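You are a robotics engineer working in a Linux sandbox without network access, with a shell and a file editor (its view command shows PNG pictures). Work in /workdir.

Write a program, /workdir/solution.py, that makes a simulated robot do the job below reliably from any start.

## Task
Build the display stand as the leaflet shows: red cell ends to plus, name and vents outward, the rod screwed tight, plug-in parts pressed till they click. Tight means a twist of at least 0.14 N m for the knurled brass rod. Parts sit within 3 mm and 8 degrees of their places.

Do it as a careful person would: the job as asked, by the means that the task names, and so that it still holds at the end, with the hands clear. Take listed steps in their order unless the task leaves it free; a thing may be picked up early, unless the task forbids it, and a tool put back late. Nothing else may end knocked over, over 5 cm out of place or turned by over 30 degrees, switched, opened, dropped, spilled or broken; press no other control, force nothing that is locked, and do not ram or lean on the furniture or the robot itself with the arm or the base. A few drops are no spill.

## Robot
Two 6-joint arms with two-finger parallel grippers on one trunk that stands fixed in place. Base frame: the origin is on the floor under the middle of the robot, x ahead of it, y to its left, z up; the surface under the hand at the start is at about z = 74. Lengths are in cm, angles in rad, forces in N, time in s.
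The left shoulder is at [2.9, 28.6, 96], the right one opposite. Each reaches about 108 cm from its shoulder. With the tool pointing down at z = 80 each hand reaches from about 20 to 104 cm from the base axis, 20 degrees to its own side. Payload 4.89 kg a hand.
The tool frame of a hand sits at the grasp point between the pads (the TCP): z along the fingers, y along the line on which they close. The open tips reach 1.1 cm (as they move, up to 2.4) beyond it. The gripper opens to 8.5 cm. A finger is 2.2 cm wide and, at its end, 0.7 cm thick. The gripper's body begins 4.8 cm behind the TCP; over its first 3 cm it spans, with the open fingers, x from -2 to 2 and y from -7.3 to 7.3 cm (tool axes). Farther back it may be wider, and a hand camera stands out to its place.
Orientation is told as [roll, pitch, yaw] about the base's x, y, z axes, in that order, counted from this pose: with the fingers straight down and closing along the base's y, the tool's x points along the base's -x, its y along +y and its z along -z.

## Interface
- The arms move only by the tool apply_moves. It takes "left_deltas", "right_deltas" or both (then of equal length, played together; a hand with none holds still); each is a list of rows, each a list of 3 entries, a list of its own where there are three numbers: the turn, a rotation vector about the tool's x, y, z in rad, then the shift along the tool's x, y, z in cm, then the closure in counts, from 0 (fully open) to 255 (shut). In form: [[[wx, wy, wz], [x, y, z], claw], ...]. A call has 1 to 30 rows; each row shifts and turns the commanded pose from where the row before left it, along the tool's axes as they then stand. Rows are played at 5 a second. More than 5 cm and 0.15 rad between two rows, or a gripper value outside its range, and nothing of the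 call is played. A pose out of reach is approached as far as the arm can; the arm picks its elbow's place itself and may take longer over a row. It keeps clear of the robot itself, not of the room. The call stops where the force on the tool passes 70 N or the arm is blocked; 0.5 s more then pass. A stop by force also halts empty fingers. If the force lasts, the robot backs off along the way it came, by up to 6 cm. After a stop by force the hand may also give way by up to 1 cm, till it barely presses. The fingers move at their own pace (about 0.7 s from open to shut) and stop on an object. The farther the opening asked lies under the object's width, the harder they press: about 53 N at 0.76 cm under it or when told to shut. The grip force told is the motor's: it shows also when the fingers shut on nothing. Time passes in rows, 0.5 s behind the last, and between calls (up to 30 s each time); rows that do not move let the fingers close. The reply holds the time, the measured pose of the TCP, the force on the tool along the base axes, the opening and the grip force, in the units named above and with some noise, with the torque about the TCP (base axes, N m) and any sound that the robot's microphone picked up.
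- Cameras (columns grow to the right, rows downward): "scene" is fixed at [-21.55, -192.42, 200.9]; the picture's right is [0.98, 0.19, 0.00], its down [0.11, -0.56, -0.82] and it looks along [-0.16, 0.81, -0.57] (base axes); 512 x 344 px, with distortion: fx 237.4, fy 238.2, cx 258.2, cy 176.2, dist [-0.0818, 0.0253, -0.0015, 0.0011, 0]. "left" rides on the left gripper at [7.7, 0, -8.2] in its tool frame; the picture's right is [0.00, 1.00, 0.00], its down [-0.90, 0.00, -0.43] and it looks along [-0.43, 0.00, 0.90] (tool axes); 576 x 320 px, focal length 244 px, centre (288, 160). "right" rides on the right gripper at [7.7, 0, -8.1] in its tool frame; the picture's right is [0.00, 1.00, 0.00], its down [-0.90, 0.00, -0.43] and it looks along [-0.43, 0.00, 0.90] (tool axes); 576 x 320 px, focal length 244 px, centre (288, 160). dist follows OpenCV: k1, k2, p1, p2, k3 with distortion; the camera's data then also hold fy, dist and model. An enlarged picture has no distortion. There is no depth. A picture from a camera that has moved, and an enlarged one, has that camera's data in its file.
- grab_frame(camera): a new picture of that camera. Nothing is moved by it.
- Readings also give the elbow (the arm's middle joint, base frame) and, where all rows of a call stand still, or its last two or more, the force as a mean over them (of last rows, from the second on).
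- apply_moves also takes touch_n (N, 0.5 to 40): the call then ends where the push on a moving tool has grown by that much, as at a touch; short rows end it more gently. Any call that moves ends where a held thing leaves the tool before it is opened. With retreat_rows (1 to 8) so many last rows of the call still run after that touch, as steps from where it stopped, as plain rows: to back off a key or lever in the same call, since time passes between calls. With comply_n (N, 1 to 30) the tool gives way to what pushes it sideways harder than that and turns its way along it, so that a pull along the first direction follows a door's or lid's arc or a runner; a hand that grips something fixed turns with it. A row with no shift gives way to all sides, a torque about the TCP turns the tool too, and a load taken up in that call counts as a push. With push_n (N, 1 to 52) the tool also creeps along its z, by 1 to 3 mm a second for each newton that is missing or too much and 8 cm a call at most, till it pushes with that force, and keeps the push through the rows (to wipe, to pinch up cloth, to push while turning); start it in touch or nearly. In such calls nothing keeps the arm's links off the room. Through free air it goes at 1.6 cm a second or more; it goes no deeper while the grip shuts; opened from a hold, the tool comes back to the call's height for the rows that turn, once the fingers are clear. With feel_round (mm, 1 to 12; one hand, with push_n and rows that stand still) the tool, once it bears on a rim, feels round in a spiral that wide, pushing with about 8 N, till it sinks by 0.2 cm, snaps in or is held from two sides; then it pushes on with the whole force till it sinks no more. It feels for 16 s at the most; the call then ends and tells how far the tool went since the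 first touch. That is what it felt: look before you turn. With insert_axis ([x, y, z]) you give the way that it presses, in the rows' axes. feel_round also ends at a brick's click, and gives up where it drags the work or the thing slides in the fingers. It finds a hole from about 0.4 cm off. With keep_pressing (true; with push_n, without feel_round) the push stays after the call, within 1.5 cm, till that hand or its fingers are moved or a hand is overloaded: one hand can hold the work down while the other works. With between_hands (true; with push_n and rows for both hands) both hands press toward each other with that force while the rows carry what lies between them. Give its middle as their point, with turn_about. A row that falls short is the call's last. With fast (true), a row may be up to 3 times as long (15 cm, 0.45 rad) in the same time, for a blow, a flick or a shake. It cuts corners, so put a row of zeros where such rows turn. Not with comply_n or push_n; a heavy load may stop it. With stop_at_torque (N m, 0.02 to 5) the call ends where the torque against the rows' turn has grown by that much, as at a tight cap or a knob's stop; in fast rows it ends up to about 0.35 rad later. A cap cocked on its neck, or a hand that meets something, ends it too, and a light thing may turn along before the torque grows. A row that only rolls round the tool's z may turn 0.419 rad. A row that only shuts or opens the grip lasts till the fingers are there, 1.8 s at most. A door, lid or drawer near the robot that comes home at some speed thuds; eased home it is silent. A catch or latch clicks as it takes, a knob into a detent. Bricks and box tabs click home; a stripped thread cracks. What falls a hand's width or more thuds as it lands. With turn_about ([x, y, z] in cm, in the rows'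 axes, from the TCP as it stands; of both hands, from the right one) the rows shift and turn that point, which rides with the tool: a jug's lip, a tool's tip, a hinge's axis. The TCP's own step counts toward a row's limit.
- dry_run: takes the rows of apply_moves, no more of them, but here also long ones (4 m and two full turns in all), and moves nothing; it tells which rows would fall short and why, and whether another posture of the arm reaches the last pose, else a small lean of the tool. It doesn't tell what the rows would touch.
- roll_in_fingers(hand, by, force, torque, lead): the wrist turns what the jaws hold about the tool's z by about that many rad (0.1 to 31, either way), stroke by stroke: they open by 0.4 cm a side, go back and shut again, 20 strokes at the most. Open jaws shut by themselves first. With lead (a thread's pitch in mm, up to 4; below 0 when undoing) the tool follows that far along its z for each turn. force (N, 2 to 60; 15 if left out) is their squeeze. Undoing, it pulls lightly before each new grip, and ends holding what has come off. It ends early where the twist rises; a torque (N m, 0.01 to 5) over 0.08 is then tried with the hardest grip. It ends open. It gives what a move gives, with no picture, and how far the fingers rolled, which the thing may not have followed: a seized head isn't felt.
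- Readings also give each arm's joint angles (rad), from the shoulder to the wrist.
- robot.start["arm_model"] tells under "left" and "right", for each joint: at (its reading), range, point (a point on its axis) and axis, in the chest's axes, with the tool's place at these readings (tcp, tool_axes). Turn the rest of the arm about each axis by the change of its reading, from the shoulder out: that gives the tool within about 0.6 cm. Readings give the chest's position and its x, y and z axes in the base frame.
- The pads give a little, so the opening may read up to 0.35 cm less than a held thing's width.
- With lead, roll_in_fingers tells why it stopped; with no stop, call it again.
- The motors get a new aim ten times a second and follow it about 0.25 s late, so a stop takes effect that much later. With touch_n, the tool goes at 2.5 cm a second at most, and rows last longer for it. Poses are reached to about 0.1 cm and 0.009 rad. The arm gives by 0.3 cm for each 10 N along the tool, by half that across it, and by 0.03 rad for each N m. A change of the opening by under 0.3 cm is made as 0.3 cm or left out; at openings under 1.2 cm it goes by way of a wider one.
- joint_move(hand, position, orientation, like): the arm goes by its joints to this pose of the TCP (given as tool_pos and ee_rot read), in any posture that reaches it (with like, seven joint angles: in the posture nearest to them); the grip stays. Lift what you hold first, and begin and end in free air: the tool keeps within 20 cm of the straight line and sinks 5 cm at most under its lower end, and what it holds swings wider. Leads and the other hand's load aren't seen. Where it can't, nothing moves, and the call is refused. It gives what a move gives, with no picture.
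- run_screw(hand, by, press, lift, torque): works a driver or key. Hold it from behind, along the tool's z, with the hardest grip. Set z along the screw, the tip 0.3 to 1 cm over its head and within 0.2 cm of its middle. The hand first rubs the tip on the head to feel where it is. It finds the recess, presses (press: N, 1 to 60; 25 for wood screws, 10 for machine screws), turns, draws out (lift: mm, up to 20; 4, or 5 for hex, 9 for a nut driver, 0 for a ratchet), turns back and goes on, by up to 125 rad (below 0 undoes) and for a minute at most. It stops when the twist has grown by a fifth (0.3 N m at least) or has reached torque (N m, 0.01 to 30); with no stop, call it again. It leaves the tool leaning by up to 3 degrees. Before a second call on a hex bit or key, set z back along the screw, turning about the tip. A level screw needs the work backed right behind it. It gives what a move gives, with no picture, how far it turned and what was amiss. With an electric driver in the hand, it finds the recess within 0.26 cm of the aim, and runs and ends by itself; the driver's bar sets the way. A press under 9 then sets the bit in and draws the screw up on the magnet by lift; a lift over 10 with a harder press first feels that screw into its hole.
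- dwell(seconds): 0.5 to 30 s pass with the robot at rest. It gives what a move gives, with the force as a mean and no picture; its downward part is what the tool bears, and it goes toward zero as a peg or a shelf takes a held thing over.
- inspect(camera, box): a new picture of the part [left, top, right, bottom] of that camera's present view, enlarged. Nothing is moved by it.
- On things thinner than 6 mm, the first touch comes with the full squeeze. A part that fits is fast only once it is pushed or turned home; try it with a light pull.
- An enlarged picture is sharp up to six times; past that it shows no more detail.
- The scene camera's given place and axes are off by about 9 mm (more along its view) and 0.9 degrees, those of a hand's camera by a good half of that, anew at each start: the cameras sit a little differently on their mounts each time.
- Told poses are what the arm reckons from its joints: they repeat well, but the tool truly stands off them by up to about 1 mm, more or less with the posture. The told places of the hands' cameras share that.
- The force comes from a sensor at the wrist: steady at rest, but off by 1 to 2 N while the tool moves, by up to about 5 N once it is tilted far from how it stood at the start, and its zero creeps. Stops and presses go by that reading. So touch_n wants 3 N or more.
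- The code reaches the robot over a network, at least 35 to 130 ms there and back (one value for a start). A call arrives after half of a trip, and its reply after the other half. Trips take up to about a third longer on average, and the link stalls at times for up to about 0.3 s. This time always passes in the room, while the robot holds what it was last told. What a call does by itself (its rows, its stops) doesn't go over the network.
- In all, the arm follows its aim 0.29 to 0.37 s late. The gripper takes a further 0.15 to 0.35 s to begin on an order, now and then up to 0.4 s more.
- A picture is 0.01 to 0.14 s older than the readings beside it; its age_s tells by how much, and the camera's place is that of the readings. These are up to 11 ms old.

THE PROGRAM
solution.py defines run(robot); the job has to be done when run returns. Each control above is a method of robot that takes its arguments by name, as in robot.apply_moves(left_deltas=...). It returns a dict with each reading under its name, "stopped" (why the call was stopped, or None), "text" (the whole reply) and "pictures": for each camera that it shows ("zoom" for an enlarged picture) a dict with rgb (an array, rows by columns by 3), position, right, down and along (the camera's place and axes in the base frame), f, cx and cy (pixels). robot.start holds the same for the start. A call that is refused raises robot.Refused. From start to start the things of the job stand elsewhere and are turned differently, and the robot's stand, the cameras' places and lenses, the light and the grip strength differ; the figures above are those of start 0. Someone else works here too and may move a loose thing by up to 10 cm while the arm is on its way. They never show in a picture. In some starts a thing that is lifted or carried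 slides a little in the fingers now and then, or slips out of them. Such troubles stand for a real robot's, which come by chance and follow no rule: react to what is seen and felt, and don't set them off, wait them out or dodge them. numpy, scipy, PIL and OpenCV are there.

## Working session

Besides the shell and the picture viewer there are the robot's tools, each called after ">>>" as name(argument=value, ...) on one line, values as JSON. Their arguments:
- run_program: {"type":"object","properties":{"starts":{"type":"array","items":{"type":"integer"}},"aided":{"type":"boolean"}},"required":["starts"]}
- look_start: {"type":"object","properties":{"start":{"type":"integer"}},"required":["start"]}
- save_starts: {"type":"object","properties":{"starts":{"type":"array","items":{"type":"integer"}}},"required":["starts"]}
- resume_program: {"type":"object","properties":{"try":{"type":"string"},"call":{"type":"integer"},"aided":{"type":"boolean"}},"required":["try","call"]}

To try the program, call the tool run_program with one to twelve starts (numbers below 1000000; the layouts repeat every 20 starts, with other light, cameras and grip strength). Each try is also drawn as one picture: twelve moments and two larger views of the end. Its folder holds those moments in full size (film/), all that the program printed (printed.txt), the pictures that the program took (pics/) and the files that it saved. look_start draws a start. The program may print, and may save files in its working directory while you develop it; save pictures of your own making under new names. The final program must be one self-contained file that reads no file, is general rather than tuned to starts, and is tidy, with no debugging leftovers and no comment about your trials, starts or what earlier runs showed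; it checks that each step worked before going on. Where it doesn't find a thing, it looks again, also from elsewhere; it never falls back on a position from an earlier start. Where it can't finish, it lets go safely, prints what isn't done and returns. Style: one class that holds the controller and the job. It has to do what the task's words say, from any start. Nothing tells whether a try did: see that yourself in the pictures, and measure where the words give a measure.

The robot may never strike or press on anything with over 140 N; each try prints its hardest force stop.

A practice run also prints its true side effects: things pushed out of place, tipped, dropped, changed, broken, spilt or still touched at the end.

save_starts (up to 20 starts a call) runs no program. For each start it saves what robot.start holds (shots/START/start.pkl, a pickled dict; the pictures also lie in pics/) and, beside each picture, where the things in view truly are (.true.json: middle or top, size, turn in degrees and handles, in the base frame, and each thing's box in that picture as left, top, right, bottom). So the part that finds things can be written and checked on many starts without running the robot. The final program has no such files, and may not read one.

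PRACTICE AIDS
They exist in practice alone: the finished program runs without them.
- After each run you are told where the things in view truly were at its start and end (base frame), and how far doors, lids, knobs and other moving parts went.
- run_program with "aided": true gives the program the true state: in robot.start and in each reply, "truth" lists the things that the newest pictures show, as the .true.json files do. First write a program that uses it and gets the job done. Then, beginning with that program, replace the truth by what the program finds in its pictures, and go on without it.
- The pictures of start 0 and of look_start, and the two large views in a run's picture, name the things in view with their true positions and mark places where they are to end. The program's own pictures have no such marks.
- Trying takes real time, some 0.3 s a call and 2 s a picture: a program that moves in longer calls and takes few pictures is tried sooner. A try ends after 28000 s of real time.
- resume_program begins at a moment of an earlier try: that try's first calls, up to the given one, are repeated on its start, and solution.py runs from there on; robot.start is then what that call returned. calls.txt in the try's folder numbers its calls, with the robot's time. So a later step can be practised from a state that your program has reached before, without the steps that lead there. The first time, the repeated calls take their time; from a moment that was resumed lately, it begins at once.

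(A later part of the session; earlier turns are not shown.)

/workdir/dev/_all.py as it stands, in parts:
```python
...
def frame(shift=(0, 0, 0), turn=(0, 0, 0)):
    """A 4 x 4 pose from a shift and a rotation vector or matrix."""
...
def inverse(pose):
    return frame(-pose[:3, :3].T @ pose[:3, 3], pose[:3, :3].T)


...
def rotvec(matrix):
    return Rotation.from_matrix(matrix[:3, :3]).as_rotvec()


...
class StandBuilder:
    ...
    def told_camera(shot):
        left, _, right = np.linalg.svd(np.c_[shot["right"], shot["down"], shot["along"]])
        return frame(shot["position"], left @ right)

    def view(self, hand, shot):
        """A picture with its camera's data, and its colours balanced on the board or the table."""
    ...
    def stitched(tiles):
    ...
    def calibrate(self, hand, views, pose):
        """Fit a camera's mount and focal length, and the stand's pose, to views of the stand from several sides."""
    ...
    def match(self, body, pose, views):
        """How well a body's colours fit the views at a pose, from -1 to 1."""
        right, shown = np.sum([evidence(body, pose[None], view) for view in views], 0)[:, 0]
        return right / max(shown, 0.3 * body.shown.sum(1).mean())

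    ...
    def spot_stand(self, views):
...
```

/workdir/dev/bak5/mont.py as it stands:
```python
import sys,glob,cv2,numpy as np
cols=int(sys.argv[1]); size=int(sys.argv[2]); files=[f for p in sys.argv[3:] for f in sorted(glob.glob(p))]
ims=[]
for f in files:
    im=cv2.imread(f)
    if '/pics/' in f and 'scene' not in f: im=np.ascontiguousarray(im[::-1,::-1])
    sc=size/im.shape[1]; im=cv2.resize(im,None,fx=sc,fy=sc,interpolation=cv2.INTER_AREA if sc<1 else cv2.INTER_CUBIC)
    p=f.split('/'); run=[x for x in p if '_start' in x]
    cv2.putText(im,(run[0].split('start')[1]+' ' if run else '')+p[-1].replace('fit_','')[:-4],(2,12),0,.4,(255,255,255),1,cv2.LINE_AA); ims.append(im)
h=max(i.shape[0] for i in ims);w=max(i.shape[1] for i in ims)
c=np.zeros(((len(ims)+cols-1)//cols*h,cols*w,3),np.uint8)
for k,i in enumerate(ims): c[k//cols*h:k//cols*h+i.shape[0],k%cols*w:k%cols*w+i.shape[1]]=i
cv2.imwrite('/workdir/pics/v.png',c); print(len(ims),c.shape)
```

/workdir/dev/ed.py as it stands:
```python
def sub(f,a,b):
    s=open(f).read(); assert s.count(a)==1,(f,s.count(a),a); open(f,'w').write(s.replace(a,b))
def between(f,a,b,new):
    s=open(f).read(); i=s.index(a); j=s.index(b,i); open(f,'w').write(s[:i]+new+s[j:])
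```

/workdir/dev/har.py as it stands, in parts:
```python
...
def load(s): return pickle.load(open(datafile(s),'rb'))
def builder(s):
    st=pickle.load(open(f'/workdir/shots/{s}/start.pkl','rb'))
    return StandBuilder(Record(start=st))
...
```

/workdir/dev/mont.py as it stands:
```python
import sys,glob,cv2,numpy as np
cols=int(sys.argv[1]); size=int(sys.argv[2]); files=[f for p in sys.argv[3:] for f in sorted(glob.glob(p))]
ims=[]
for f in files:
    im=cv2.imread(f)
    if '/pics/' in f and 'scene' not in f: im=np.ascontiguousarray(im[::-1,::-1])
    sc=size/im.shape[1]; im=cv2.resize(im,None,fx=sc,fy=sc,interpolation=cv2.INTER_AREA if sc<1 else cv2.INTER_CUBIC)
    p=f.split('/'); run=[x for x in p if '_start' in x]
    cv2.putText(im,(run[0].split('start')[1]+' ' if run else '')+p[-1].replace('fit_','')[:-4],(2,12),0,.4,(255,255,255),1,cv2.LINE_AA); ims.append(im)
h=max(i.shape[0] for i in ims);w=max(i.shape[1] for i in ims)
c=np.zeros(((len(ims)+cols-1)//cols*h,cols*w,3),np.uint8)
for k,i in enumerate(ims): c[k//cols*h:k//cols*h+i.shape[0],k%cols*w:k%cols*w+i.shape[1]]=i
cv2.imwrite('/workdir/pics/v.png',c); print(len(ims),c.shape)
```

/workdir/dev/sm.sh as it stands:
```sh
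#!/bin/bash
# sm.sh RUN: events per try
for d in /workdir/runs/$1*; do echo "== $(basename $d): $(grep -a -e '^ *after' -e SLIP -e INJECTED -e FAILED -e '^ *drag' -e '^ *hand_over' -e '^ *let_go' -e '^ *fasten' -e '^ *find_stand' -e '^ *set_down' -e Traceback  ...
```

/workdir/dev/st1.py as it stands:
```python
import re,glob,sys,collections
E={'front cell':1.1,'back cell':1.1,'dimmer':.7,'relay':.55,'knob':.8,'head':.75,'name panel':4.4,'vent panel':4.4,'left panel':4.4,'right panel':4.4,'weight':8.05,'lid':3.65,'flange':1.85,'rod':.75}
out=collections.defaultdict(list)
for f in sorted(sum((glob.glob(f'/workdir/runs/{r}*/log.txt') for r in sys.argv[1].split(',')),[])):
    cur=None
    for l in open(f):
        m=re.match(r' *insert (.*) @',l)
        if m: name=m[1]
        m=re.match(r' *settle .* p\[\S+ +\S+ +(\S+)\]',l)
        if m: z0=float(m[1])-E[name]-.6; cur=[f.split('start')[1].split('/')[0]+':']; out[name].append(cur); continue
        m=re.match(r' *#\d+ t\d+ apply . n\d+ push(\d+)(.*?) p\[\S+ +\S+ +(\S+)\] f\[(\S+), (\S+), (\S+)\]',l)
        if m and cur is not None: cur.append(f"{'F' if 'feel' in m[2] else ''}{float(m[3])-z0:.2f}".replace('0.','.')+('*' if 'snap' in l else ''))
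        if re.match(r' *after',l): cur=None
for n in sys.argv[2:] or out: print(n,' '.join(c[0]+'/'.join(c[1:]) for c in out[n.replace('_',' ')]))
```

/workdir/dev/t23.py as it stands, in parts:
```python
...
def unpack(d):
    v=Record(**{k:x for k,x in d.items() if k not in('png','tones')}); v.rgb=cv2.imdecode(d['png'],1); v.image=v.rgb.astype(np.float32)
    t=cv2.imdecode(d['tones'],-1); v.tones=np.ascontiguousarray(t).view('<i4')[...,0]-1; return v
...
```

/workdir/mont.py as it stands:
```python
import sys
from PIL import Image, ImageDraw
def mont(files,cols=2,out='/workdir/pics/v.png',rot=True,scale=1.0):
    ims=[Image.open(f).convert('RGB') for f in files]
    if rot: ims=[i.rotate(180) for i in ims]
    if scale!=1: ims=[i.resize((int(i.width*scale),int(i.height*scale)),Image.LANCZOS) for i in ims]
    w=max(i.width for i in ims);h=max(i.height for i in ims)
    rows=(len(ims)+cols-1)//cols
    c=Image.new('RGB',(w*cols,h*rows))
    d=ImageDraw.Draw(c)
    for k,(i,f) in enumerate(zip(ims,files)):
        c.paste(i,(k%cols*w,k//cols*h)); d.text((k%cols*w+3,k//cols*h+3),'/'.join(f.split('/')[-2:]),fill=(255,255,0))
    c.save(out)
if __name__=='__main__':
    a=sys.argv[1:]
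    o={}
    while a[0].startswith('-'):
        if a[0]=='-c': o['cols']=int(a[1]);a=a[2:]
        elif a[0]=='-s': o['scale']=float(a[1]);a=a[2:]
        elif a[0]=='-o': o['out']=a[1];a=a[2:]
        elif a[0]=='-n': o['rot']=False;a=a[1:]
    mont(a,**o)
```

>>> run_program(starts=[48,49,32,34,35,36,37,39,40,46,47,53], aided=true)

```text
start 48: the program ran to its end; ended at 1623 s after 714 calls; force stops 0; side effects: none; picture: runs/020_start48/film.png
truly, at the start (base frame, cm): ballast weight middle [54.3, -6.6, 74.8], turned 114.0 degrees; name panel middle [77.0, 22.5, 77.1], turned -90.0 degrees; vent panel middle [82.0, 22.5, 77.1], turned -90.0 degrees; end panel middle [87.0, 28.0, 77.1], turned -90.0 degrees; end panel middle [87.0, 16.5, 77.1], turned -90.0 degrees; stand lid middle [83.2, -29.7, 75.8], turned -90.0 degrees; brass flange middle [70.0, -20.0, 75.4], turned -90.0 degrees; green cell middle [55.5, 16.1, 74.7], turned 162.0 degrees; green cell middle [69.3, 12.6, 75.6], turned 138.0 degrees; dimmer board middle [55.7, 32.0, 75.5], turned -22.0 degrees; orange relay middle [80.0, 38.7, 74.7], turned 27.0 degrees; knurled brass rod middle [70.6, -28.3, 75.8], turned -150.0 degrees; padded rod head middle [71.0, -39.7, 75.8], turned 23.0 degrees; blue t-shirt middle [89.8, 52.3, 78.4], its own corners (two of the hem, then the upper outer ends) [[89.0, 61.7, 74.3], [91.6, 51.3, 74.2], [76.9, 60.4, 75.2], [95.7, 59.2, 74.1]], the middle of its top edge [86.6, 41.3, 74.5], 12% lying open; stand floor middle [72.0, -3.0, 79.4], turned -90.0 degrees; blue project board middle [74.5, -3.0, 74.9], turned -90.0 degrees
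truly, at the end (base frame, cm): name panel middle [68.0, -2.8, 78.1], turned -90.0 degrees; vent panel middle [77.6, -2.8, 78.1], turned -90.0 degrees; end panel middle [72.8, 6.7, 78.1], turned 180.0 degrees; end panel middle [72.7, -12.5, 78.1], turned 0.0 degrees; stand lid middle [72.7, -2.9, 81.2], turned -90.0 degrees; brass flange middle [72.7, -2.9, 82.6], turned -84.0 degrees; green cell middle [70.9, 2.6, 77.0], turned -91.0 degrees; green cell middle [74.7, 2.6, 77.0], turned -91.0 degrees; dimmer board middle [72.8, -8.9, 79.0], turned -90.0 degrees; orange relay middle [72.8, -10.4, 77.6], turned 90.0 degrees; knurled brass rod middle [72.8, -2.9, 88.1], turned 18.0 degrees; padded rod head middle [72.8, -2.9, 93.1], turned 45.0 degrees; dimmer knob middle [72.8, -7.6, 81.8], turned -108.0 degrees
Trouble: the name panel slipped out of the fingers.
Trouble: the vent panel slipped out of the fingers.
Trouble: the right panel slipped out of the fingers.
Trouble: the lid slipped out of the fingers.
Trouble: the rod slipped out of the fingers.
Trouble: the knob slipped out of the fingers.
The stand is built.
real 3500s

start 49: the program ran to its end; ended at 1476 s after 686 calls; force stops 0; side effects: none; picture: runs/020_start49/film.png
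truly, at the start (base frame, cm): ballast weight middle [71.9, 7.3, 75.7], turned 21.0 degrees; name panel middle [82.0, 17.5, 77.1], turned -90.0 degrees; vent panel middle [87.0, 17.5, 77.1], turned -90.0 degrees; end panel middle [92.0, 23.0, 77.1], turned -90.0 degrees; end panel middle [92.0, 11.5, 77.1], turned -90.0 degrees; stand lid middle [91.0, -39.1, 75.8], turned -12.0 degrees; brass flange middle [75.0, -25.0, 75.4], turned -90.0 degrees; green cell middle [64.8, 14.3, 75.6], turned -88.0 degrees; green cell middle [58.4, 17.1, 74.7], turned 144.0 degrees; dimmer board middle [63.0, 27.5, 75.6], turned 84.0 degrees; orange relay middle [93.2, 30.7, 75.7], turned 130.0 degrees; knurled brass rod middle [75.0, -37.3, 75.8], turned 3.0 degrees; padded rod head middle [74.3, -43.6, 75.8], turned -166.0 degrees; dimmer knob middle [62.8, -31.9, 75.3], turned 9.0 degrees; stand floor middle [77.0, -8.0, 79.4], turned -90.0 degrees; blue project board middle [79.5, -8.0, 74.9], turned -90.0 degrees
truly, at the end (base frame, cm): ballast weight middle [77.1, -7.9, 76.7], turned 79.0 degrees; name panel middle [72.5, -6.4, 78.1], turned -109.0 degrees; vent panel middle [81.6, -9.6, 78.1], turned -109.0 degrees; end panel middle [80.3, 1.1, 78.1], turned 161.0 degrees; end panel middle [73.9, -17.0, 78.1], turned -19.0 degrees; stand lid middle [77.0, -8.0, 81.2], turned -110.0 degrees; brass flange middle [77.0, -7.9, 82.6], turned -129.0 degrees; green cell middle [77.1, -2.2, 77.0], turned -109.0 degrees; green cell middle [80.7, -3.4, 77.0], turned -109.0 degrees; dimmer board middle [75.1, -13.7, 79.0], turned -109.0 degrees; orange relay middle [74.6, -15.1, 77.5], turned -110.0 degrees; knurled brass rod middle [77.1, -8.0, 88.1], turned 111.0 degrees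; padded rod head middle [77.1, -8.0, 93.1], turned -159.0 degrees; dimmer knob middle [75.5, -12.4, 81.8], turned -74.0 degrees
Trouble: the dimmer slipped out of the fingers.
Trouble: the name panel slipped out of the fingers.
Trouble: the left panel slipped out of the fingers.
Trouble: the flange slipped out of the fingers.
The stand is built.
real 2934s

start 32: the program ran to its end; ended at 1418 s after 674 calls; force stops 0; side effects: none; picture: runs/020_start32/film.png
truly, at the start (base frame, cm): ballast weight middle [61.1, 12.4, 75.7], turned -173.0 degrees; name panel middle [77.0, 22.5, 77.1], turned -90.0 degrees; vent panel middle [82.0, 22.5, 77.1], turned -90.0 degrees; end panel middle [87.0, 28.0, 77.1], turned -90.0 degrees; end panel middle [87.0, 16.5, 77.1], turned -90.0 degrees; stand lid middle [81.5, -29.5, 75.8], turned -90.0 degrees; brass flange middle [70.0, -20.0, 75.4], turned -90.0 degrees; green cell middle [61.9, 3.1, 75.6], turned 163.0 degrees; green cell middle [67.4, 13.6, 75.6], turned -174.0 degrees; dimmer board middle [52.9, 29.7, 75.1], turned -60.0 degrees; orange relay middle [75.8, 36.0, 75.7], turned -10.0 degrees; knurled brass rod middle [66.5, -50.8, 75.0], turned -31.0 degrees; padded rod head middle [71.2, -35.7, 75.8], turned 178.0 degrees; dimmer knob middle [54.3, -29.2, 74.8], turned 92.0 degrees; stand floor middle [72.0, -3.0, 79.4], turned -90.0 degrees; blue project board middle [74.5, -3.0, 74.9], turned -90.0 degrees
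truly, at the end (base frame, cm): ballast weight middle [72.1, -3.1, 76.7], turned -120.0 degrees; name panel middle [67.4, -3.1, 78.1], turned -90.0 degrees; vent panel middle [77.0, -3.0, 78.1], turned -90.0 degrees; end panel middle [72.2, 6.5, 78.1], turned 0.0 degrees; end panel middle [72.2, -12.7, 78.1], turned 0.0 degrees; stand lid middle [72.3, -3.1, 81.2], turned -90.0 degrees; brass flange middle [72.2, -3.1, 82.6], turned -91.0 degrees; green cell middle [70.3, 2.4, 77.0], turned -90.0 degrees; green cell middle [74.1, 2.4, 77.0], turned -91.0 degrees; dimmer board middle [72.2, -9.1, 79.0], turned -90.0 degrees; orange relay middle [72.2, -10.6, 77.5], turned 90.0 degrees; knurled brass rod middle [72.2, -3.1, 88.1], turned 112.0 degrees; padded rod head middle [72.2, -3.1, 93.1], turned -173.0 degrees; dimmer knob middle [72.2, -7.8, 81.8], turned 26.0 degrees
Trouble: the back cell slipped out of the fingers.
Trouble: the name panel slipped out of the fingers.
Trouble: the vent panel slipped out of the fingers.
Trouble: the left panel slipped out of the fingers.
Trouble: the right panel slipped out of the fingers.
Trouble: the rod slipped out of the fingers.
The stand is built.
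real 2647s

start 34: the program ran to its end; ended at 1435 s after 676 calls; force stops 0; side effects: none; picture: runs/020_start34/film.png
truly, at the start (base frame, cm): ballast weight middle [60.0, 13.3, 75.7], turned -66.0 degrees; name panel middle [72.0, 22.5, 77.1], turned -90.0 degrees; vent panel middle [77.0, 22.5, 77.1], turned -90.0 degrees; end panel middle [82.0, 28.0, 77.1], turned -90.0 degrees; end panel middle [82.0, 16.5, 77.1], turned -90.0 degrees; stand lid middle [77.4, -34.5, 75.8], turned -85.0 degrees; brass flange middle [65.0, -20.0, 75.4], turned -90.0 degrees; green cell middle [54.0, 21.2, 75.6], turned 26.0 degrees; dimmer board middle [53.9, 31.0, 75.9], turned 105.0 degrees; orange relay middle [72.6, 35.2, 75.7], turned -133.0 degrees; knurled brass rod middle [67.3, -43.0, 75.4], turned -104.0 degrees; padded rod head middle [65.9, -25.6, 75.8], turned 97.0 degrees; dimmer knob middle [46.8, -16.6, 74.8], turned -5.0 degrees; stand floor middle [67.0, -3.0, 79.4], turned -90.0 degrees; blue project board middle [69.5, -3.0, 74.9], turned -90.0 degrees
truly, at the end (base frame, cm): ballast weight middle [67.1, -3.0, 76.7], turned 5.0 degrees; name panel middle [62.3, -3.0, 78.1], turned -90.0 degrees; vent panel middle [71.8, -3.0, 78.1], turned -90.0 degrees; end panel middle [67.0, 6.6, 78.1], turned -180.0 degrees; end panel middle [67.0, -12.6, 78.1], turned -180.0 degrees; stand lid middle [67.0, -2.9, 81.2], turned -90.0 degrees; brass flange middle [67.0, -3.0, 82.6], turned -86.0 degrees; green cell middle [68.9, 2.5, 77.0], turned -90.0 degrees; dimmer board middle [67.0, -9.0, 79.0], turned -90.0 degrees; orange relay middle [67.0, -10.5, 77.5], turned -91.0 degrees; knurled brass rod middle [67.0, -3.0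, 88.1], turned 109.0 degrees; padded rod head middle [67.0, -3.0, 93.1], turned 92.0 degrees; dimmer knob middle [67.0, -7.7, 81.8], turned -170.0 degrees
Trouble: the weight slipped out of the fingers.
Trouble: the relay slipped out of the fingers.
Trouble: the name panel slipped out of the fingers.
Trouble: the lid slipped out of the fingers.
Trouble: the knob slipped out of the fingers.
The stand is built.
real 2667s

start 35: the program ran to its end; ended at 1284 s after 631 calls; force stops 0; side effects: none; picture: runs/020_start35/film.png
truly, at the start (base frame, cm): ballast weight middle [58.9, 8.5, 75.7], turned -44.0 degrees; name panel middle [67.0, 17.5, 77.1], turned -90.0 degrees; vent panel middle [72.0, 17.5, 77.1], turned -90.0 degrees; end panel middle [77.0, 23.0, 77.1], turned -90.0 degrees; end panel middle [77.0, 11.5, 77.1], turned -90.0 degrees; stand lid middle [71.5, -34.5, 75.8], turned -90.0 degrees; brass flange middle [60.0, -25.0, 75.4], turned -90.0 degrees; green cell middle [44.3, 16.4, 74.7], turned -106.0 degrees; green cell middle [51.0, 8.5, 75.6], turned 15.0 degrees; dimmer board middle [52.9, 20.7, 76.0], turned -19.0 degrees; orange relay middle [63.9, 27.8, 75.7], turned -178.0 degrees; knurled brass rod middle [61.9, -38.7, 75.8], turned -114.0 degrees; padded rod head middle [62.1, -43.1, 75.8], turned -169.0 degrees; dimmer knob middle [47.6, -39.8, 75.3], turned -90.0 degrees; stand floor middle [62.0, -8.0, 79.4], turned -90.0 degrees; blue project board middle [64.5, -8.0, 74.9], turned -90.0 degrees
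truly, at the end (base frame, cm): ballast weight middle [62.0, -8.0, 76.7], turned -104.0 degrees; name panel middle [57.3, -8.1, 78.1], turned -90.0 degrees; vent panel middle [66.9, -8.1, 78.1], turned -90.0 degrees; end panel middle [62.0, 1.5, 78.1], turned 0.0 degrees; end panel middle [62.1, -17.6, 78.1], turned 0.0 degrees; stand lid middle [62.1, -8.1, 81.2], turned -90.0 degrees; brass flange middle [62.1, -8.1, 82.6], turned -86.0 degrees; green cell middle [64.0, -2.6, 77.0], turned -90.0 degrees; dimmer board middle [62.1, -14.1, 79.0], turned -90.0 degrees; orange relay middle [62.1, -15.6, 77.5], turned -90.0 degrees; knurled brass rod middle [62.1, -8.1, 88.1], turned -147.0 degrees; padded rod head middle [62.1, -8.1, 93.1], turned 171.0 degrees; dimmer knob middle [62.1, -12.8, 81.8], turned -166.0 degrees
Trouble: the weight slipped out of the fingers.
Trouble: the front cell slipped out of the fingers.
Trouble: the vent panel slipped out of the fingers.
Trouble: the left panel slipped out of the fingers.
The stand is built.
real 2533s

start 36: the program ran to its end; ended at 44 s after 24 calls; force stops 0; side effects: none; picture: runs/020_start36/film.png
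truly, at the start (base frame, cm): ballast weight middle [65.2, 15.7, 75.7], turned 35.0 degrees; name panel middle [82.0, 22.5, 77.1], turned -90.0 degrees; vent panel middle [87.0, 22.5, 77.1], turned -90.0 degrees; end panel middle [92.0, 28.0, 77.1], turned -90.0 degrees; end panel middle [92.0, 16.5, 77.1], turned -90.0 degrees; stand lid middle [84.6, -41.1, 75.8], turned 158.0 degrees; brass flange middle [75.0, -20.0, 75.4], turned -90.0 degrees; green cell middle [67.2, 3.6, 75.6], turned 125.0 degrees; green cell middle [68.1, 10.5, 75.6], turned -168.0 degrees; orange relay middle [79.2, 27.4, 75.7], turned 89.0 degrees; knurled brass rod middle [84.3, -21.2, 75.8], turned -140.0 degrees; padded rod head middle [95.1, -25.6, 75.8], turned 20.0 degrees; dimmer knob middle [65.8, -31.2, 75.7], turned 114.0 degrees; stand floor middle [77.0, -3.0, 79.4], turned -90.0 degrees; blue project board middle [79.5, -3.0, 74.9], turned -90.0 degrees; blue t-shirt middle [94.7, 52.4, 78.4], its own corners (two of the hem, then the upper outer ends) [[93.9, 61.7, 74.3], [96.6, 51.4, 74.2], [81.9, 60.4, 75.2], [100.7, 59.2, 74.1]], the middle of its top edge [91.6, 41.3, 74.5], 12% lying open
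truly, at the end (base frame, cm): ballast weight middle [65.2, 15.7, 75.7], turned 35.0 degrees; name panel middle [82.0, 22.5, 77.1], turned -90.0 degrees; vent panel middle [87.0, 22.5, 77.1], turned -90.0 degrees; end panel middle [92.0, 28.0, 77.1], turned -90.0 degrees; end panel middle [92.0, 16.5, 77.1], turned -90.0 degrees; stand lid middle [84.6, -41.1, 75.8], turned 158.0 degrees; brass flange middle [75.0, -20.0, 75.4], turned -90.0 degrees; green cell middle [67.2, 3.6, 75.6], turned 125.0 degrees; green cell middle [68.1, 10.5, 75.6], turned -168.0 degrees; orange relay middle [79.2, 27.4, 75.7], turned 89.0 degrees; knurled brass rod middle [84.3, -21.2, 75.8], turned -140.0 degrees; padded rod head middle [95.1, -25.6, 75.8], turned 20.0 degrees; dimmer knob middle [65.8, -31.2, 75.7], turned 114.0 degrees
Stopped: the left camera does not make out the stand.
Not fitted: weight, front cell, back cell, dimmer, relay, name panel, vent panel, left panel, right panel, lid, flange, rod, knob, head.
real 63s

start 37: the program ran to its end; ended at 1387 s after 682 calls; force stops 0; side effects: none; picture: runs/020_start37/film.png
truly, at the start (base frame, cm): ballast weight middle [50.9, 1.5, 75.7], turned -123.0 degrees; name panel middle [67.0, 17.5, 77.1], turned -90.0 degrees; vent panel middle [72.0, 17.5, 77.1], turned -90.0 degrees; end panel middle [77.0, 23.0, 77.1], turned -90.0 degrees; end panel middle [77.0, 11.5, 77.1], turned -90.0 degrees; stand lid middle [71.5, -34.5, 75.8], turned -90.0 degrees; brass flange middle [60.0, -25.0, 75.4], turned -90.0 degrees; green cell middle [53.6, 9.8, 75.6], turned -179.0 degrees; green cell middle [52.5, -8.1, 75.6], turned -120.0 degrees; dimmer board middle [42.8, 23.1, 75.1],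 turned -19.0 degrees; orange relay middle [64.6, 37.4, 74.8], turned 165.0 degrees; knurled brass rod middle [80.3, -36.4, 75.4], turned -28.0 degrees; padded rod head middle [57.3, -45.2, 75.8], turned 78.0 degrees; dimmer knob middle [52.7, -27.9, 75.7], turned -27.0 degrees; stand floor middle [62.0, -8.0, 79.4], turned -90.0 degrees; blue project board middle [64.5, -8.0, 74.9], turned -90.0 degrees
truly, at the end (base frame, cm): ballast weight middle [62.1, -8.0, 76.7], turned -176.0 degrees; name panel middle [57.2, -8.0, 78.1], turned -90.0 degrees; vent panel middle [66.8, -8.1, 78.1], turned -90.0 degrees; end panel middle [62.1, 1.6, 78.1], turned 180.0 degrees; end panel middle [72.2, -0.4, 79.2], turned -178.0 degrees; stand lid middle [62.0, -8.0, 81.2], turned -91.0 degrees; brass flange middle [62.0, -8.1, 82.6], turned -115.0 degrees; green cell middle [63.9, -2.5, 77.0], turned -91.0 degrees; green cell middle [60.1, -2.5, 77.0], turned -90.0 degrees; dimmer board middle [62.0, -14.0, 79.0], turned -90.0 degrees; orange relay middle [62.0, -15.5, 77.6], turned -90.0 degrees; knurled brass rod middle [62.0, -8.0, 88.1], turned 38.0 degrees; padded rod head middle [62.0, -8.0, 93.1], turned 69.0 degrees; dimmer knob middle [62.0, -12.7, 81.8], turned -117.0 degrees
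Trouble: the back cell slipped out of the fingers.
Trouble: the relay slipped out of the fingers.
Trouble: the vent panel slipped out of the fingers.
Trouble: the right panel slipped out of the fingers.
FAILED right panel the right panel is nowhere to be seen
Not fitted: right panel.
real 2830s

start 39: the program ran to its end; ended at 3135 s after 1288 calls; force stops 0; side effects: none; picture: runs/020_start39/film.png
truly, at the start (base frame, cm): ballast weight middle [66.7, -1.0, 75.7], turned -45.0 degrees; name panel middle [82.0, 12.5, 77.1], turned -90.0 degrees; vent panel middle [87.0, 12.5, 77.1], turned -90.0 degrees; end panel middle [92.0, 18.0, 77.1], turned -90.0 degrees; end panel middle [92.0, 6.5, 77.1], turned -90.0 degrees; stand lid middle [87.8, -45.8, 75.8], turned 5.0 degrees; brass flange middle [75.0, -30.0, 75.4], turned -90.0 degrees; green cell middle [63.5, 8.5, 75.6], turned -177.0 degrees; green cell middle [71.9, 11.0, 75.6], turned -90.0 degrees; dimmer board middle [46.4, 10.3, 75.1], turned -46.0 degrees; orange relay middle [94.0, 26.9, 75.7], turned -31.0 degrees; knurled brass rod middle [73.1, -53.5, 75.4], turned -146.0 degrees; padded rod head middle [74.3, -40.0, 75.8], turned 84.0 degrees; dimmer knob middle [66.2, -42.9, 75.7], turned 96.0 degrees; stand floor middle [77.0, -13.0, 79.4], turned -90.0 degrees; blue project board middle [79.5, -13.0, 74.9], turned -90.0 degrees
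truly, at the end (base frame, cm): ballast weight middle [77.0, -13.0, 76.7], turned 49.0 degrees; name panel middle [72.2, -12.9, 78.1], turned -90.0 degrees; vent panel middle [81.8, -12.9, 78.1], turned -90.0 degrees; end panel middle [77.1, -3.4, 78.1], turned 0.0 degrees; end panel middle [77.0, -22.6, 78.1], turned 0.0 degrees; stand lid middle [77.0, -13.1, 81.2], turned -90.0 degrees; brass flange middle [61.0, -12.7, 75.7], turned -90.0 degrees; green cell middle [78.9, -7.5, 77.0], turned -89.0 degrees; green cell middle [75.1, -7.5, 77.0], turned -91.0 degrees; dimmer board middle [77.0, -19.0, 79.0], turned -90.0 degrees; orange relay middle [88.7, 21.0, 75.7], turned -26.0 degrees; knurled brass rod middle [73.1, -53.5, 75.4], turned -146.0 degrees; padded rod head middle [74.3, -40.0, 75.8], turned 84.0 degrees; dimmer knob middle [66.2, -42.9, 75.7], turned 96.0 degrees
Trouble: the front cell slipped out of the fingers.
Trouble: the back cell slipped out of the fingers.
Trouble: the dimmer slipped out of the fingers.
Trouble: the relay slipped out of the fingers.
FAILED relay the relay does not go in
Trouble: the vent panel slipped out of the fingers.
Trouble: the right panel slipped out of the fingers.
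Trouble: the lid slipped out of the fingers.
Trouble: the flange slipped out of the fingers.
FAILED flange the flange does not go in
Stopped: the flange does not go in.
Not fitted: relay, flange, rod, knob, head.
real 10824s

start 40: the program ran to its end; ended at 1774 s after 817 calls; force stops 1, the hardest at 84 N; side effects: none; picture: runs/020_start40/film.png
truly, at the start (base frame, cm): ballast weight middle [60.6, -4.8, 75.7], turned -97.0 degrees; name panel middle [77.0, 22.5, 77.1], turned -90.0 degrees; vent panel middle [82.0, 22.5, 77.1], turned -90.0 degrees; end panel middle [87.0, 28.0, 77.1], turned -90.0 degrees; end panel middle [87.0, 16.5, 77.1], turned -90.0 degrees; stand lid middle [83.1, -34.2, 75.8], turned -110.0 degrees; brass flange middle [70.0, -20.0, 75.4], turned -90.0 degrees; green cell middle [62.2, 11.8, 75.6], turned 53.0 degrees; green cell middle [66.9, 21.0, 75.6], turned -90.0 degrees; dimmer board middle [56.2, 22.3, 75.5], turned -68.0 degrees; orange relay middle [89.9, 34.7, 75.7], turned -15.0 degrees; knurled brass rod middle [68.8, -38.8, 75.8], turned 4.0 degrees; padded rod head middle [71.2, -31.8, 75.8], turned -154.0 degrees; dimmer knob middle [63.1, -23.5, 75.7], turned 113.0 degrees; stand floor middle [72.0, -3.0, 79.4], turned -90.0 degrees; blue project board middle [74.5, -3.0, 74.9], turned -90.0 degrees
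truly, at the end (base frame, cm): ballast weight middle [72.3, -2.9, 76.7], turned -157.0 degrees; name panel middle [67.5, -3.1, 78.1], turned -89.0 degrees; vent panel middle [77.1, -2.9, 78.1], turned -89.0 degrees; end panel middle [72.1, 6.7, 78.1], turned 1.0 degrees; end panel middle [72.4, -12.6, 78.1], turned 1.0 degrees; stand lid middle [72.3, -3.0, 81.2], turned -90.0 degrees; brass flange middle [72.3, -3.0, 82.6], turned 163.0 degrees; green cell middle [70.3, 2.5, 77.0], turned -89.0 degrees; green cell middle [74.1, 2.6, 77.0], turned -89.0 degrees; dimmer board middle [72.4, -9.0, 79.0], turned -89.0 degrees; orange relay middle [72.4, -10.5, 77.5], turned -90.0 degrees; knurled brass rod middle [72.3, -3.0, 88.1], turned -179.0 degrees; padded rod head middle [72.3, -3.0, 93.1], turned -165.0 degrees; dimmer knob middle [72.4, -7.7, 81.8], turned -87.0 degrees
Trouble: the dimmer slipped out of the fingers.
Trouble: the flange slipped out of the fingers.
Trouble: the flange slipped out of the fingers.
Trouble: the rod slipped out of the fingers.
Trouble: the knob slipped out of the fingers.
The stand is built.
real 3482s

start 46: the program ran to its end; ended at 1467 s after 696 calls; force stops 0; side effects: none; picture: runs/020_start46/film.png
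truly, at the start (base frame, cm): ballast weight middle [60.8, -6.9, 75.7], turned -70.0 degrees; name panel middle [77.0, 27.5, 77.1], turned -90.0 degrees; vent panel middle [82.0, 27.5, 77.1], turned -90.0 degrees; end panel middle [87.0, 33.0, 77.1], turned -90.0 degrees; end panel middle [87.0, 21.5, 77.1], turned -90.0 degrees; stand lid middle [81.5, -24.5, 75.8], turned -90.0 degrees; brass flange middle [70.0, -15.0, 75.4], turned -90.0 degrees; green cell middle [69.3, 17.4, 75.6], turned 6.0 degrees; dimmer board middle [61.1, 35.6, 76.0], turned -166.0 degrees; orange relay middle [75.9, 40.7, 75.7], turned 77.0 degrees; knurled brass rod middle [72.5, -33.8, 75.8], turned -111.0 degrees; padded rod head middle [71.6, -23.0, 75.8], turned -115.0 degrees; stand floor middle [72.0, 2.0, 79.4], turned -90.0 degrees; blue project board middle [74.5, 2.0, 74.9], turned -90.0 degrees
truly, at the end (base frame, cm): ballast weight middle [72.0, 1.9, 76.7], turned -135.0 degrees; name panel middle [67.2, 1.8, 78.1], turned -89.0 degrees; vent panel middle [76.8, 2.0, 78.1], turned -89.0 degrees; end panel middle [71.9, 11.5, 78.1], turned 1.0 degrees; end panel middle [72.2, -7.6, 78.1], turned -179.0 degrees; stand lid middle [72.0, 2.0, 81.2], turned -89.0 degrees; brass flange middle [72.0, 2.0, 82.6], turned -40.0 degrees; green cell middle [73.8, 7.5, 77.0], turned -89.0 degrees; dimmer board middle [72.1, -4.0, 79.0], turned -89.0 degrees; orange relay middle [72.1, -5.6, 77.6], turned 91.0 degrees; knurled brass rod middle [72.0, 2.0, 88.1], turned -147.0 degrees; padded rod head middle [92.0, -6.8, 74.9], turned 3.0 degrees; dimmer knob middle [72.1, -2.7, 81.8], turned 122.0 degrees
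Trouble: the front cell slipped out of the fingers.
Trouble: the dimmer slipped out of the fingers.
Trouble: the dimmer slipped out of the fingers.
Trouble: the left panel slipped out of the fingers.
Trouble: the lid slipped out of the fingers.
Trouble: the head slipped out of the fingers.
FAILED head the head is nowhere to be seen
Not fitted: head.
real 2952s

start 47: the program ran to its end; ended at 2461 s after 1039 calls; force stops 0; side effects: none; picture: runs/020_start47/film.png
truly, at the start (base frame, cm): name panel middle [62.0, 32.5, 77.1], turned -90.0 degrees; vent panel middle [67.0, 32.5, 77.1], turned -90.0 degrees; end panel middle [72.0, 38.0, 77.1], turned -90.0 degrees; end panel middle [72.0, 26.5, 77.1], turned -90.0 degrees; stand lid middle [66.5, -19.5, 75.8], turned -90.0 degrees; brass flange middle [55.0, -10.0, 75.4], turned -90.0 degrees; green cell middle [46.2, 10.9, 75.6], turned -147.0 degrees; green cell middle [51.9, 31.0, 75.6], turned -90.0 degrees; orange relay middle [63.0, 48.9, 74.7], turned -174.0 degrees; knurled brass rod middle [56.9, -16.1, 75.8], turned 12.0 degrees; padded rod head middle [55.6, -27.3, 75.8], turned 171.0 degrees; stand floor middle [57.0, 7.0, 79.4], turned -90.0 degrees; blue project board middle [59.5, 7.0, 74.9], turned -90.0 degrees; stand leaflet middle [88.0, 7.0, 87.3], turned -90.0 degrees; blue t-shirt middle [74.8, 62.3, 78.4], its own corners (two of the hem, then the upper outer ends) [[74.0, 71.7, 74.3], [76.6, 61.3, 74.2], [61.9, 70.4, 75.2], [80.7, 69.2, 74.1]], the middle of its top edge [71.6, 51.3, 74.5], 12% lying open
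truly, at the end (base frame, cm): name panel middle [52.6, 7.1, 78.1], turned -90.0 degrees; vent panel middle [62.1, 7.0, 78.1], turned 90.0 degrees; end panel middle [57.3, 16.7, 78.1], turned 180.0 degrees; end panel middle [57.4, -2.6, 78.1], turned 180.0 degrees; stand lid middle [57.3, 7.1, 81.2], turned -90.0 degrees; green cell middle [59.2, 12.6, 77.0], turned -90.0 degrees; green cell middle [55.4, 12.6, 77.0], turned -90.0 degrees; orange relay middle [57.3, -0.4, 77.6], turned -91.0 degrees; knurled brass rod middle [57.3, 7.1, 88.1], turned 54.0 degrees; padded rod head middle [57.3, 7.1, 93.1], turned 154.0 degrees; dimmer knob middle [57.3, 2.4, 81.8], turned 24.0 degrees
Trouble: the dimmer slipped out of the fingers.
Trouble: the vent panel slipped out of the fingers.
Trouble: the left panel slipped out of the fingers.
Trouble: the lid slipped out of the fingers.
The stand is built.
real 5088s

start 53: the program ran to its end; ended at 1788 s after 779 calls; force stops 0; side effects: none; picture: runs/020_start53/film.png
truly, at the start (base frame, cm): ballast weight middle [50.0, 21.4, 75.7], turned 173.0 degrees; name panel middle [67.0, 27.5, 77.1], turned -90.0 degrees; vent panel middle [72.0, 27.5, 77.1], turned -90.0 degrees; end panel middle [77.0, 33.0, 77.1], turned -90.0 degrees; end panel middle [77.0, 21.5, 77.1], turned -90.0 degrees; stand lid middle [71.5, -24.5, 75.8], turned -90.0 degrees; brass flange middle [60.0, -15.0, 75.4], turned -90.0 degrees; green cell middle [52.4, 5.2, 75.6], turned -122.0 degrees; green cell middle [52.1, 13.8, 75.6], turned 1.0 degrees; dimmer board middle [45.1, 36.4, 75.5], turned -60.0 degrees; orange relay middle [65.9, 39.3, 75.7], turned -36.0 degrees; knurled brass rod middle [60.9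, -38.9, 75.4], turned -116.0 degrees; padded rod head middle [61.6, -30.7, 75.8], turned 77.0 degrees; dimmer knob middle [51.2, -23.4, 75.7], turned -123.0 degrees; stand floor middle [62.0, 2.0, 79.4], turned -90.0 degrees; blue project board middle [64.5, 2.0, 74.9], turned -90.0 degrees
truly, at the end (base frame, cm): ballast weight middle [62.1, 2.0, 76.7], turned 97.0 degrees; name panel middle [57.2, 2.0, 78.1], turned -91.0 degrees; vent panel middle [66.9, 2.0, 78.1], turned -91.0 degrees; end panel middle [62.2, 11.6, 78.1], turned 179.0 degrees; end panel middle [62.0, -7.6, 78.1], turned 179.0 degrees; stand lid middle [62.0, 2.0, 81.2], turned -90.0 degrees; brass flange middle [62.1, 2.0, 82.6], turned -91.0 degrees; green cell middle [60.2, 7.5, 77.0], turned -91.0 degrees; green cell middle [64.0, 7.5, 77.0], turned -91.0 degrees; dimmer board middle [62.0, -4.0, 79.0], turned -91.0 degrees; orange relay middle [62.0, -5.5, 77.5], turned 90.0 degrees; knurled brass rod middle [62.1, 2.0, 88.1], turned 58.0 degrees; padded rod head middle [62.1, 2.0, 93.1], turned 98.0 degrees; dimmer knob middle [62.0, -2.7, 81.8], turned 167.0 degrees
Trouble: the weight slipped out of the fingers.
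Trouble: the dimmer slipped out of the fingers.
Trouble: the vent panel slipped out of the fingers.
Trouble: the vent panel slipped out of the fingers.
Trouble: the left panel slipped out of the fingers.
Trouble: the right panel slipped out of the fingers.
Trouble: the right panel slipped out of the fingers.
The stand is built.
real 3752s
```

```bash
cd /workdir/dev
./sm.sh 020 | sed 's/INJECTED \([a-zA-Z ]*\) at \[[^]]*\]; //g' | cut -c1-700; cat /workdir/runs/020_start36/log.txt | cut -c1-200
```

```text
== 020_start32: .weight; SLIP backC [-2.7 13.5 8.8]; .backC; dn; .dimmer?; .dimmer; SLIP nameP [-4.3 1.5 14.2]; hand_over nameP; .nameP; SLIP ventP [8.4 18.4 7.6]; .ventP; SLIP leftP [1.9 12.4 10.7]; .leftP; SLIP rightP [14.9 19.6 6.3]; .rightP; dn; .rod?; SLIP rod [. . 17.4]; dn; .rod?; dn; .rod?; .rod; 
== 020_start34: SLIP weight [-. . 13.3]; .weight; dn; .dimmer?; .dimmer; SLIP relay [-. -7.5 6.6]; fasten relay; .relay^0.694; .relay; SLIP nameP [-4.8 -. 8.2]; .nameP; SLIP lid [8.3 -25.2 8.2]; .lid; dn; .rod?; .rod; SLIP knob [. -4.7 8.2]; .knob?; dn; .knob?; dn; .knob?; .knob; .head; 
== 020_start35: SLIP weight [-. -. 10.4]; .weight; SLIP frontC [-2.9 6.8 7.7]; .frontC; dn; .dimmer?; .dimmer; SLIP ventP [4.8 -. 8.2]; .ventP^0.921; .ventP; SLIP leftP [10.9 25.1 7.6]; drag leftP; .leftP?; drag leftP; .leftP?; hand_over leftP; .leftP; dn; .rod?; .rod; 
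== 020_start36: 
== 020_start37: .weight; SLIP backC [1.9 5.5 3.7]; fasten backC; .backC^0.666; .backC; dn; .dimmer?; .dimmer; SLIP relay [1. 11.7 12.]; dn; .relay?; .relay; SLIP ventP [10. 25.5 6.1]; .ventP; SLIP rightP [5.2 .7 10.1]; FAILED rightP the right panel is nowhere to be seen; .lid; .flange; dn; .rod?; find_stand; .rod; fasten rod; .rod; .knob^0.218; .knob; 
== 020_start39: .weight; SLIP frontC [-1.9 5.6 3.8]; fasten frontC; .frontC^0.681; .frontC; SLIP backC [1.9 5.5 4.1]; fasten backC; .backC^0.637; .backC; dn; SLIP dimmer [-24.4 12.5 6.1]; .dimmer; dn; SLIP relay [8.8 30.5 8.]; drag relay; .relay?; drag relay; .relay?; drag relay; .relay?; drag relay; .relay?; drag relay; .relay?; drag relay; .relay?; drag relay; .relay?; drag relay; .relay?; drag relay; .relay?; drag relay; .relay?; drag relay; .relay?; drag relay; .relay?; drag relay; .relay?; FAILED relay the relay does not go in; .nameP; SLIP ventP [4.7 -. 11.]; drag ventP; .ventP?; dn; .ventP?; drag ventP; .ventP?; drag ventP; .ventP?; drag ventP; .ventP?; drag ventP; .ventP?; hand_over 
== 020_start40: .weight; dn; .dimmer?; dn; .dimmer?; SLIP dimmer [-18.1 2.2 5.9]; .dimmer; .flange?; SLIP flange [. . 13.]; SLIP flange [-.1 -.5 13.]; .flange; dn; .rod?; SLIP rod [-10. -2.4 11.5]; dn; .rod?; .rod?; dn; .rod?; .rod; fasten rod; .rod; fasten rod; .rod; SLIP knob [-3.6 -11.1 9.3]; .knob; 
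== 020_start46: .weight; SLIP frontC [-11.5 11.3 7.9]; .frontC; dn; SLIP dimmer [-12. 30.6 5.]; dn; .dimmer?; SLIP dimmer [-14.1 1.5 9.7]; .dimmer; SLIP leftP [8.7 22.2 8.2]; hand_over leftP; .leftP?; .leftP^2.712; .leftP; SLIP lid [1.6 -4.8 12.6]; .lid; dn; .rod?; .rod; SLIP head [-. -. 22.5]; FAILED head the head is nowhere to be seen; 
== 020_start47: .weight; dn; .dimmer?; dn; .dimmer?; .dimmer?; dn; SLIP dimmer [-18.5 -. 6.2]; .dimmer; dn; .relay?; .relay?; dn; .relay?; .relay; SLIP ventP [4.8 . 8.2]; hand_over ventP; .ventP?; .ventP^1.838; .ventP^1.591; .ventP?; .ventP?; .ventP?; .ventP?; .ventP; SLIP leftP [11.7 26.7 7.2]; .leftP; SLIP lid [3.1 -8.8 11.9]; .lid; dn; .rod?; .rod^1.510; fasten rod; .rod; 
== 020_start48: .weight; dn; .dimmer?; .dimmer; dn; .relay?; dn; .relay?; .relay; SLIP nameP [-4.3 1.5 14.2]; .nameP; SLIP ventP [4.8 . 8.2]; find_stand; .ventP?; .ventP^2.034; .ventP; SLIP rightP [-. -9.6 8.2]; .rightP; SLIP lid [8.8 -22.3 9.6]; .lid; SLIP rod [-2.2 -25.3 5.]; dn; .rod?; .rod; SLIP knob [-. -4.8 8.2]; fasten knob; .knob; 
== 020_start49: .weight; dn; .dimmer?; SLIP dimmer [. -6. 9.9]; dn; .dimmer?; .dimmer; dn; .relay?; .relay; SLIP nameP [-4.8 . 8.3]; .nameP?; find_stand; .nameP^0.706; .nameP; SLIP leftP [-. 9.6 8.1]; .leftP; SLIP flange [3.3 -15.2 7.1]; .flange; dn; .rod?; .rod^1.057; fasten rod; .rod; 
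== 020_start53: SLIP weight [-12. 19.4 4.8]; .weight; .frontC?; .frontC; dn; SLIP dimmer [-17.7 27.7 4.4]; dn; .dimmer?; dn; .dimmer?; .dimmer; .nameP?; .nameP; SLIP ventP [4.8 . 8.5]; hand_over ventP; SLIP ventP [-1.4 -5. 16.3]; hand_over ventP; .ventP; SLIP leftP [.9 10.9 10.7]; .leftP?; .leftP; SLIP rightP [11.4 13.4 8.7]; SLIP rightP [8.8 8.2 9.1]; .rightP; .flange^0.611; .flange; dn; .rod?; .rod; 
survey @0
  calibrate left (R,R,R) <[75.5 -3.94 74.9] 0> -> (<[75.13 -3.74 75.45] 0>,0.17924617) 4s
  calibrate left (R,R,R) <[75.5 -3.94 74.9] 0> -> (<[74.92 -3.25 75.06] 0>,0.18463056) 
  calibrate left (R,R,R) <[75.5 -3.94 74.9] 0> -> (<[75.27 -3.59 73.82] 0>,0.16951597) 
  calibrate left (R,R,R) <[75.5 -3.94 74.9] 0> -> (<[75.22 -3.26 73.81] 0>,0.18154144) 
END
```

```bash
cd /workdir/dev && ls /workdir/runs/020_start36/pics | tr '\n' ' '; cat /workdir/runs/020_start36/pics/$(ls /workdir/runs/020_start36/pics | grep json | tail -1) | tr -d '\n ' | cut -c1-400; python3 mont.py 4 330 "/workdir/runs/020_start36/pics/*_zoom.png"
```

```text
000_left.json 000_left.png 000_right.json 000_right.png 000_scene.json 000_scene.png 004_zoom.json 004_zoom.png 005_zoom.json 005_zoom.png 006_zoom.json 006_zoom.png 007_zoom.json 007_zoom.png 009_zoom.json 009_zoom.png 010_zoom.json 010_zoom.png 011_zoom.json 011_zoom.png 012_zoom.json 012_zoom.png 015_zoom.json 015_zoom.png 017_zoom.json 017_zoom.png 020_zoom.json 020_zoom.png 022_zoom.json 022_zoom.png 025_zoom.json 025_zoom.png 027_zoom.json 027_zoom.png {"position":[65.09,-20.23,95.76],"right":[-0.0022,1.0,-0.0023],"down":[0.801,0.0031,0.5987],"along":[0.5987,-0.0005,-0.801],"f":343.6,"cx":170.5,"cy":221.9,"age_s":0.051}
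14 (732, 1320, 3)
```

View /workdir/pics/v.png

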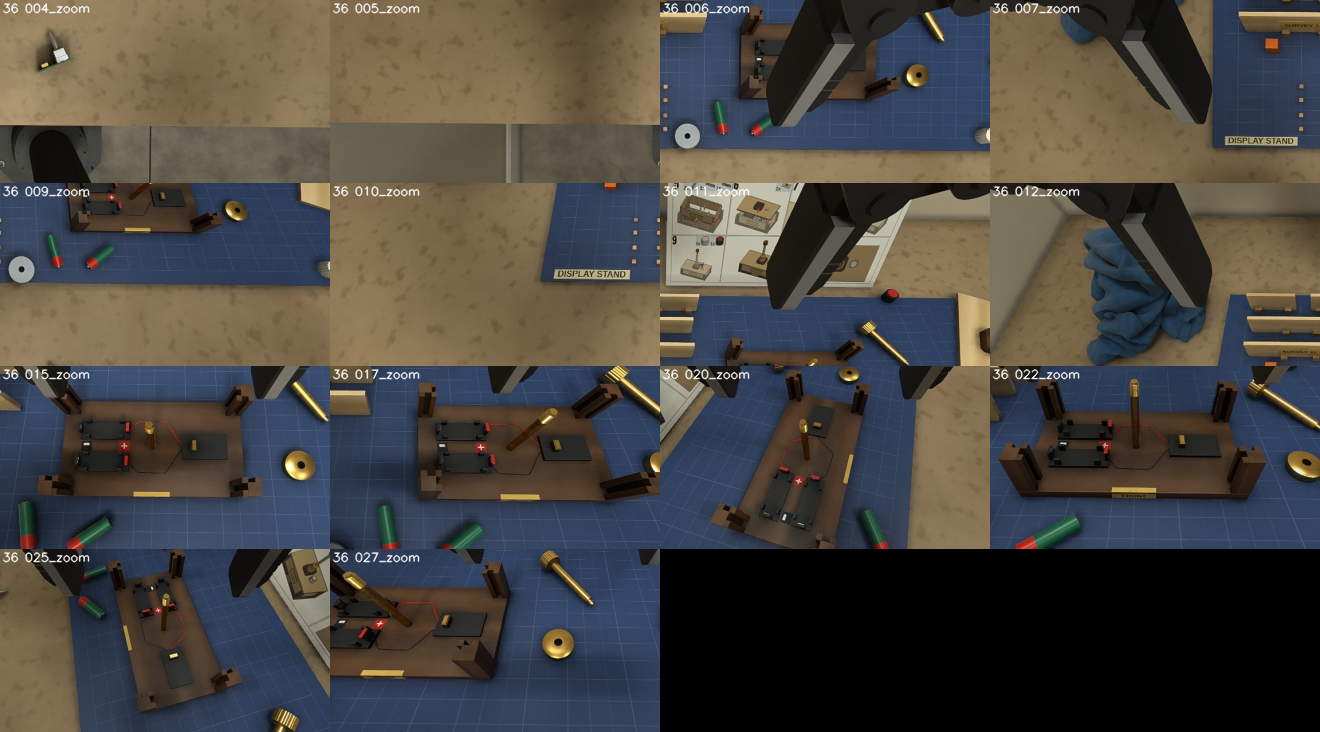

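```bash
cd /workdir/dev && cat > t24.py <<'E'
from har import *
import json,glob
d='/workdir/runs/020_start36/pics/'; b=builder(16)
def shot(n):
    j=json.load(open(f'{d}{n:03d}_zoom.json')); j['rgb']=np.array(Image.open(f'{d}{n:03d}_zoom.png').convert('RGB')); return j
j=json.load(open(d+'000_left.json')); b.mount['left']=inverse(b.aim['left'])@b.told_camera(j); print(b.mount['left'][:3,3])
b.mount['left']=builder(16).mount['left']
V=lambda n:b.view('left',shot(n))
w1=b.stitched([V(n) for n in (4,5,6,7)]); w2=b.stitched([V(n) for n in (9,10,11,12)]); close=[V(n) for n in (15,17,20,22,25,27)]
body=b.shapes['stand']
for name,vs in (('w1',[w1]),('w12',[w1,w2]),('close',close)):
    for k in range(3):
        t=time.time(); p=b.spot_stand(vs); print(name,p if p is None else (p[:3,3].round(2),rotvec(p)[2].round(2),b.match(body,p,vs).round(2)),round(time.time()-t,1))
print(b.match(body,frame((77,-3,74.9)),[w1]),b.match(body,frame((77,-3,74.9)),close))
print(b.calibrate('left',close,p)[1],b.lens['left'])
E
export OMP_NUM_THREADS=1 OPENBLAS_NUM_THREADS=1; python3 t24.py
```

```text
[ -3.059   0.524 -10.911]
w1 (array([75.73, -3.51, 74.9 ]), np.float64(0.16), np.float64(0.55)) 0.0
w1 (array([75.84, -3.53, 74.9 ]), np.float64(0.17), np.float64(0.58)) 0.0
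w1 (array([77.28, -3.84, 74.9 ]), np.float64(-0.06), np.float64(0.85)) 0.0
w12 (array([76.93, -3.37, 74.9 ]), np.float64(-0.01), np.float64(0.8)) 0.2
w12 (array([76.92, -3.38, 74.9 ]), np.float64(-0.01), np.float64(0.8)) 0.2
w12 (array([76.86, -3.21, 74.9 ]), np.float64(-0.01), np.float64(0.8)) 0.1
close (array([76.92, -2.89, 74.9 ]), np.float64(-0.01), np.float64(0.77)) 0.5
close (array([76.93, -2.86, 74.9 ]), np.float64(-0.01), np.float64(0.77)) 0.5
close (array([76.91, -2.91, 74.9 ]), np.float64(-0.01), np.float64(0.77)) 0.5
0.6338973631463778 0.7359083867541961
0.87307024 [-0.09   0.288  0.79   0.013  0.001 -0.01  -0.003]
```

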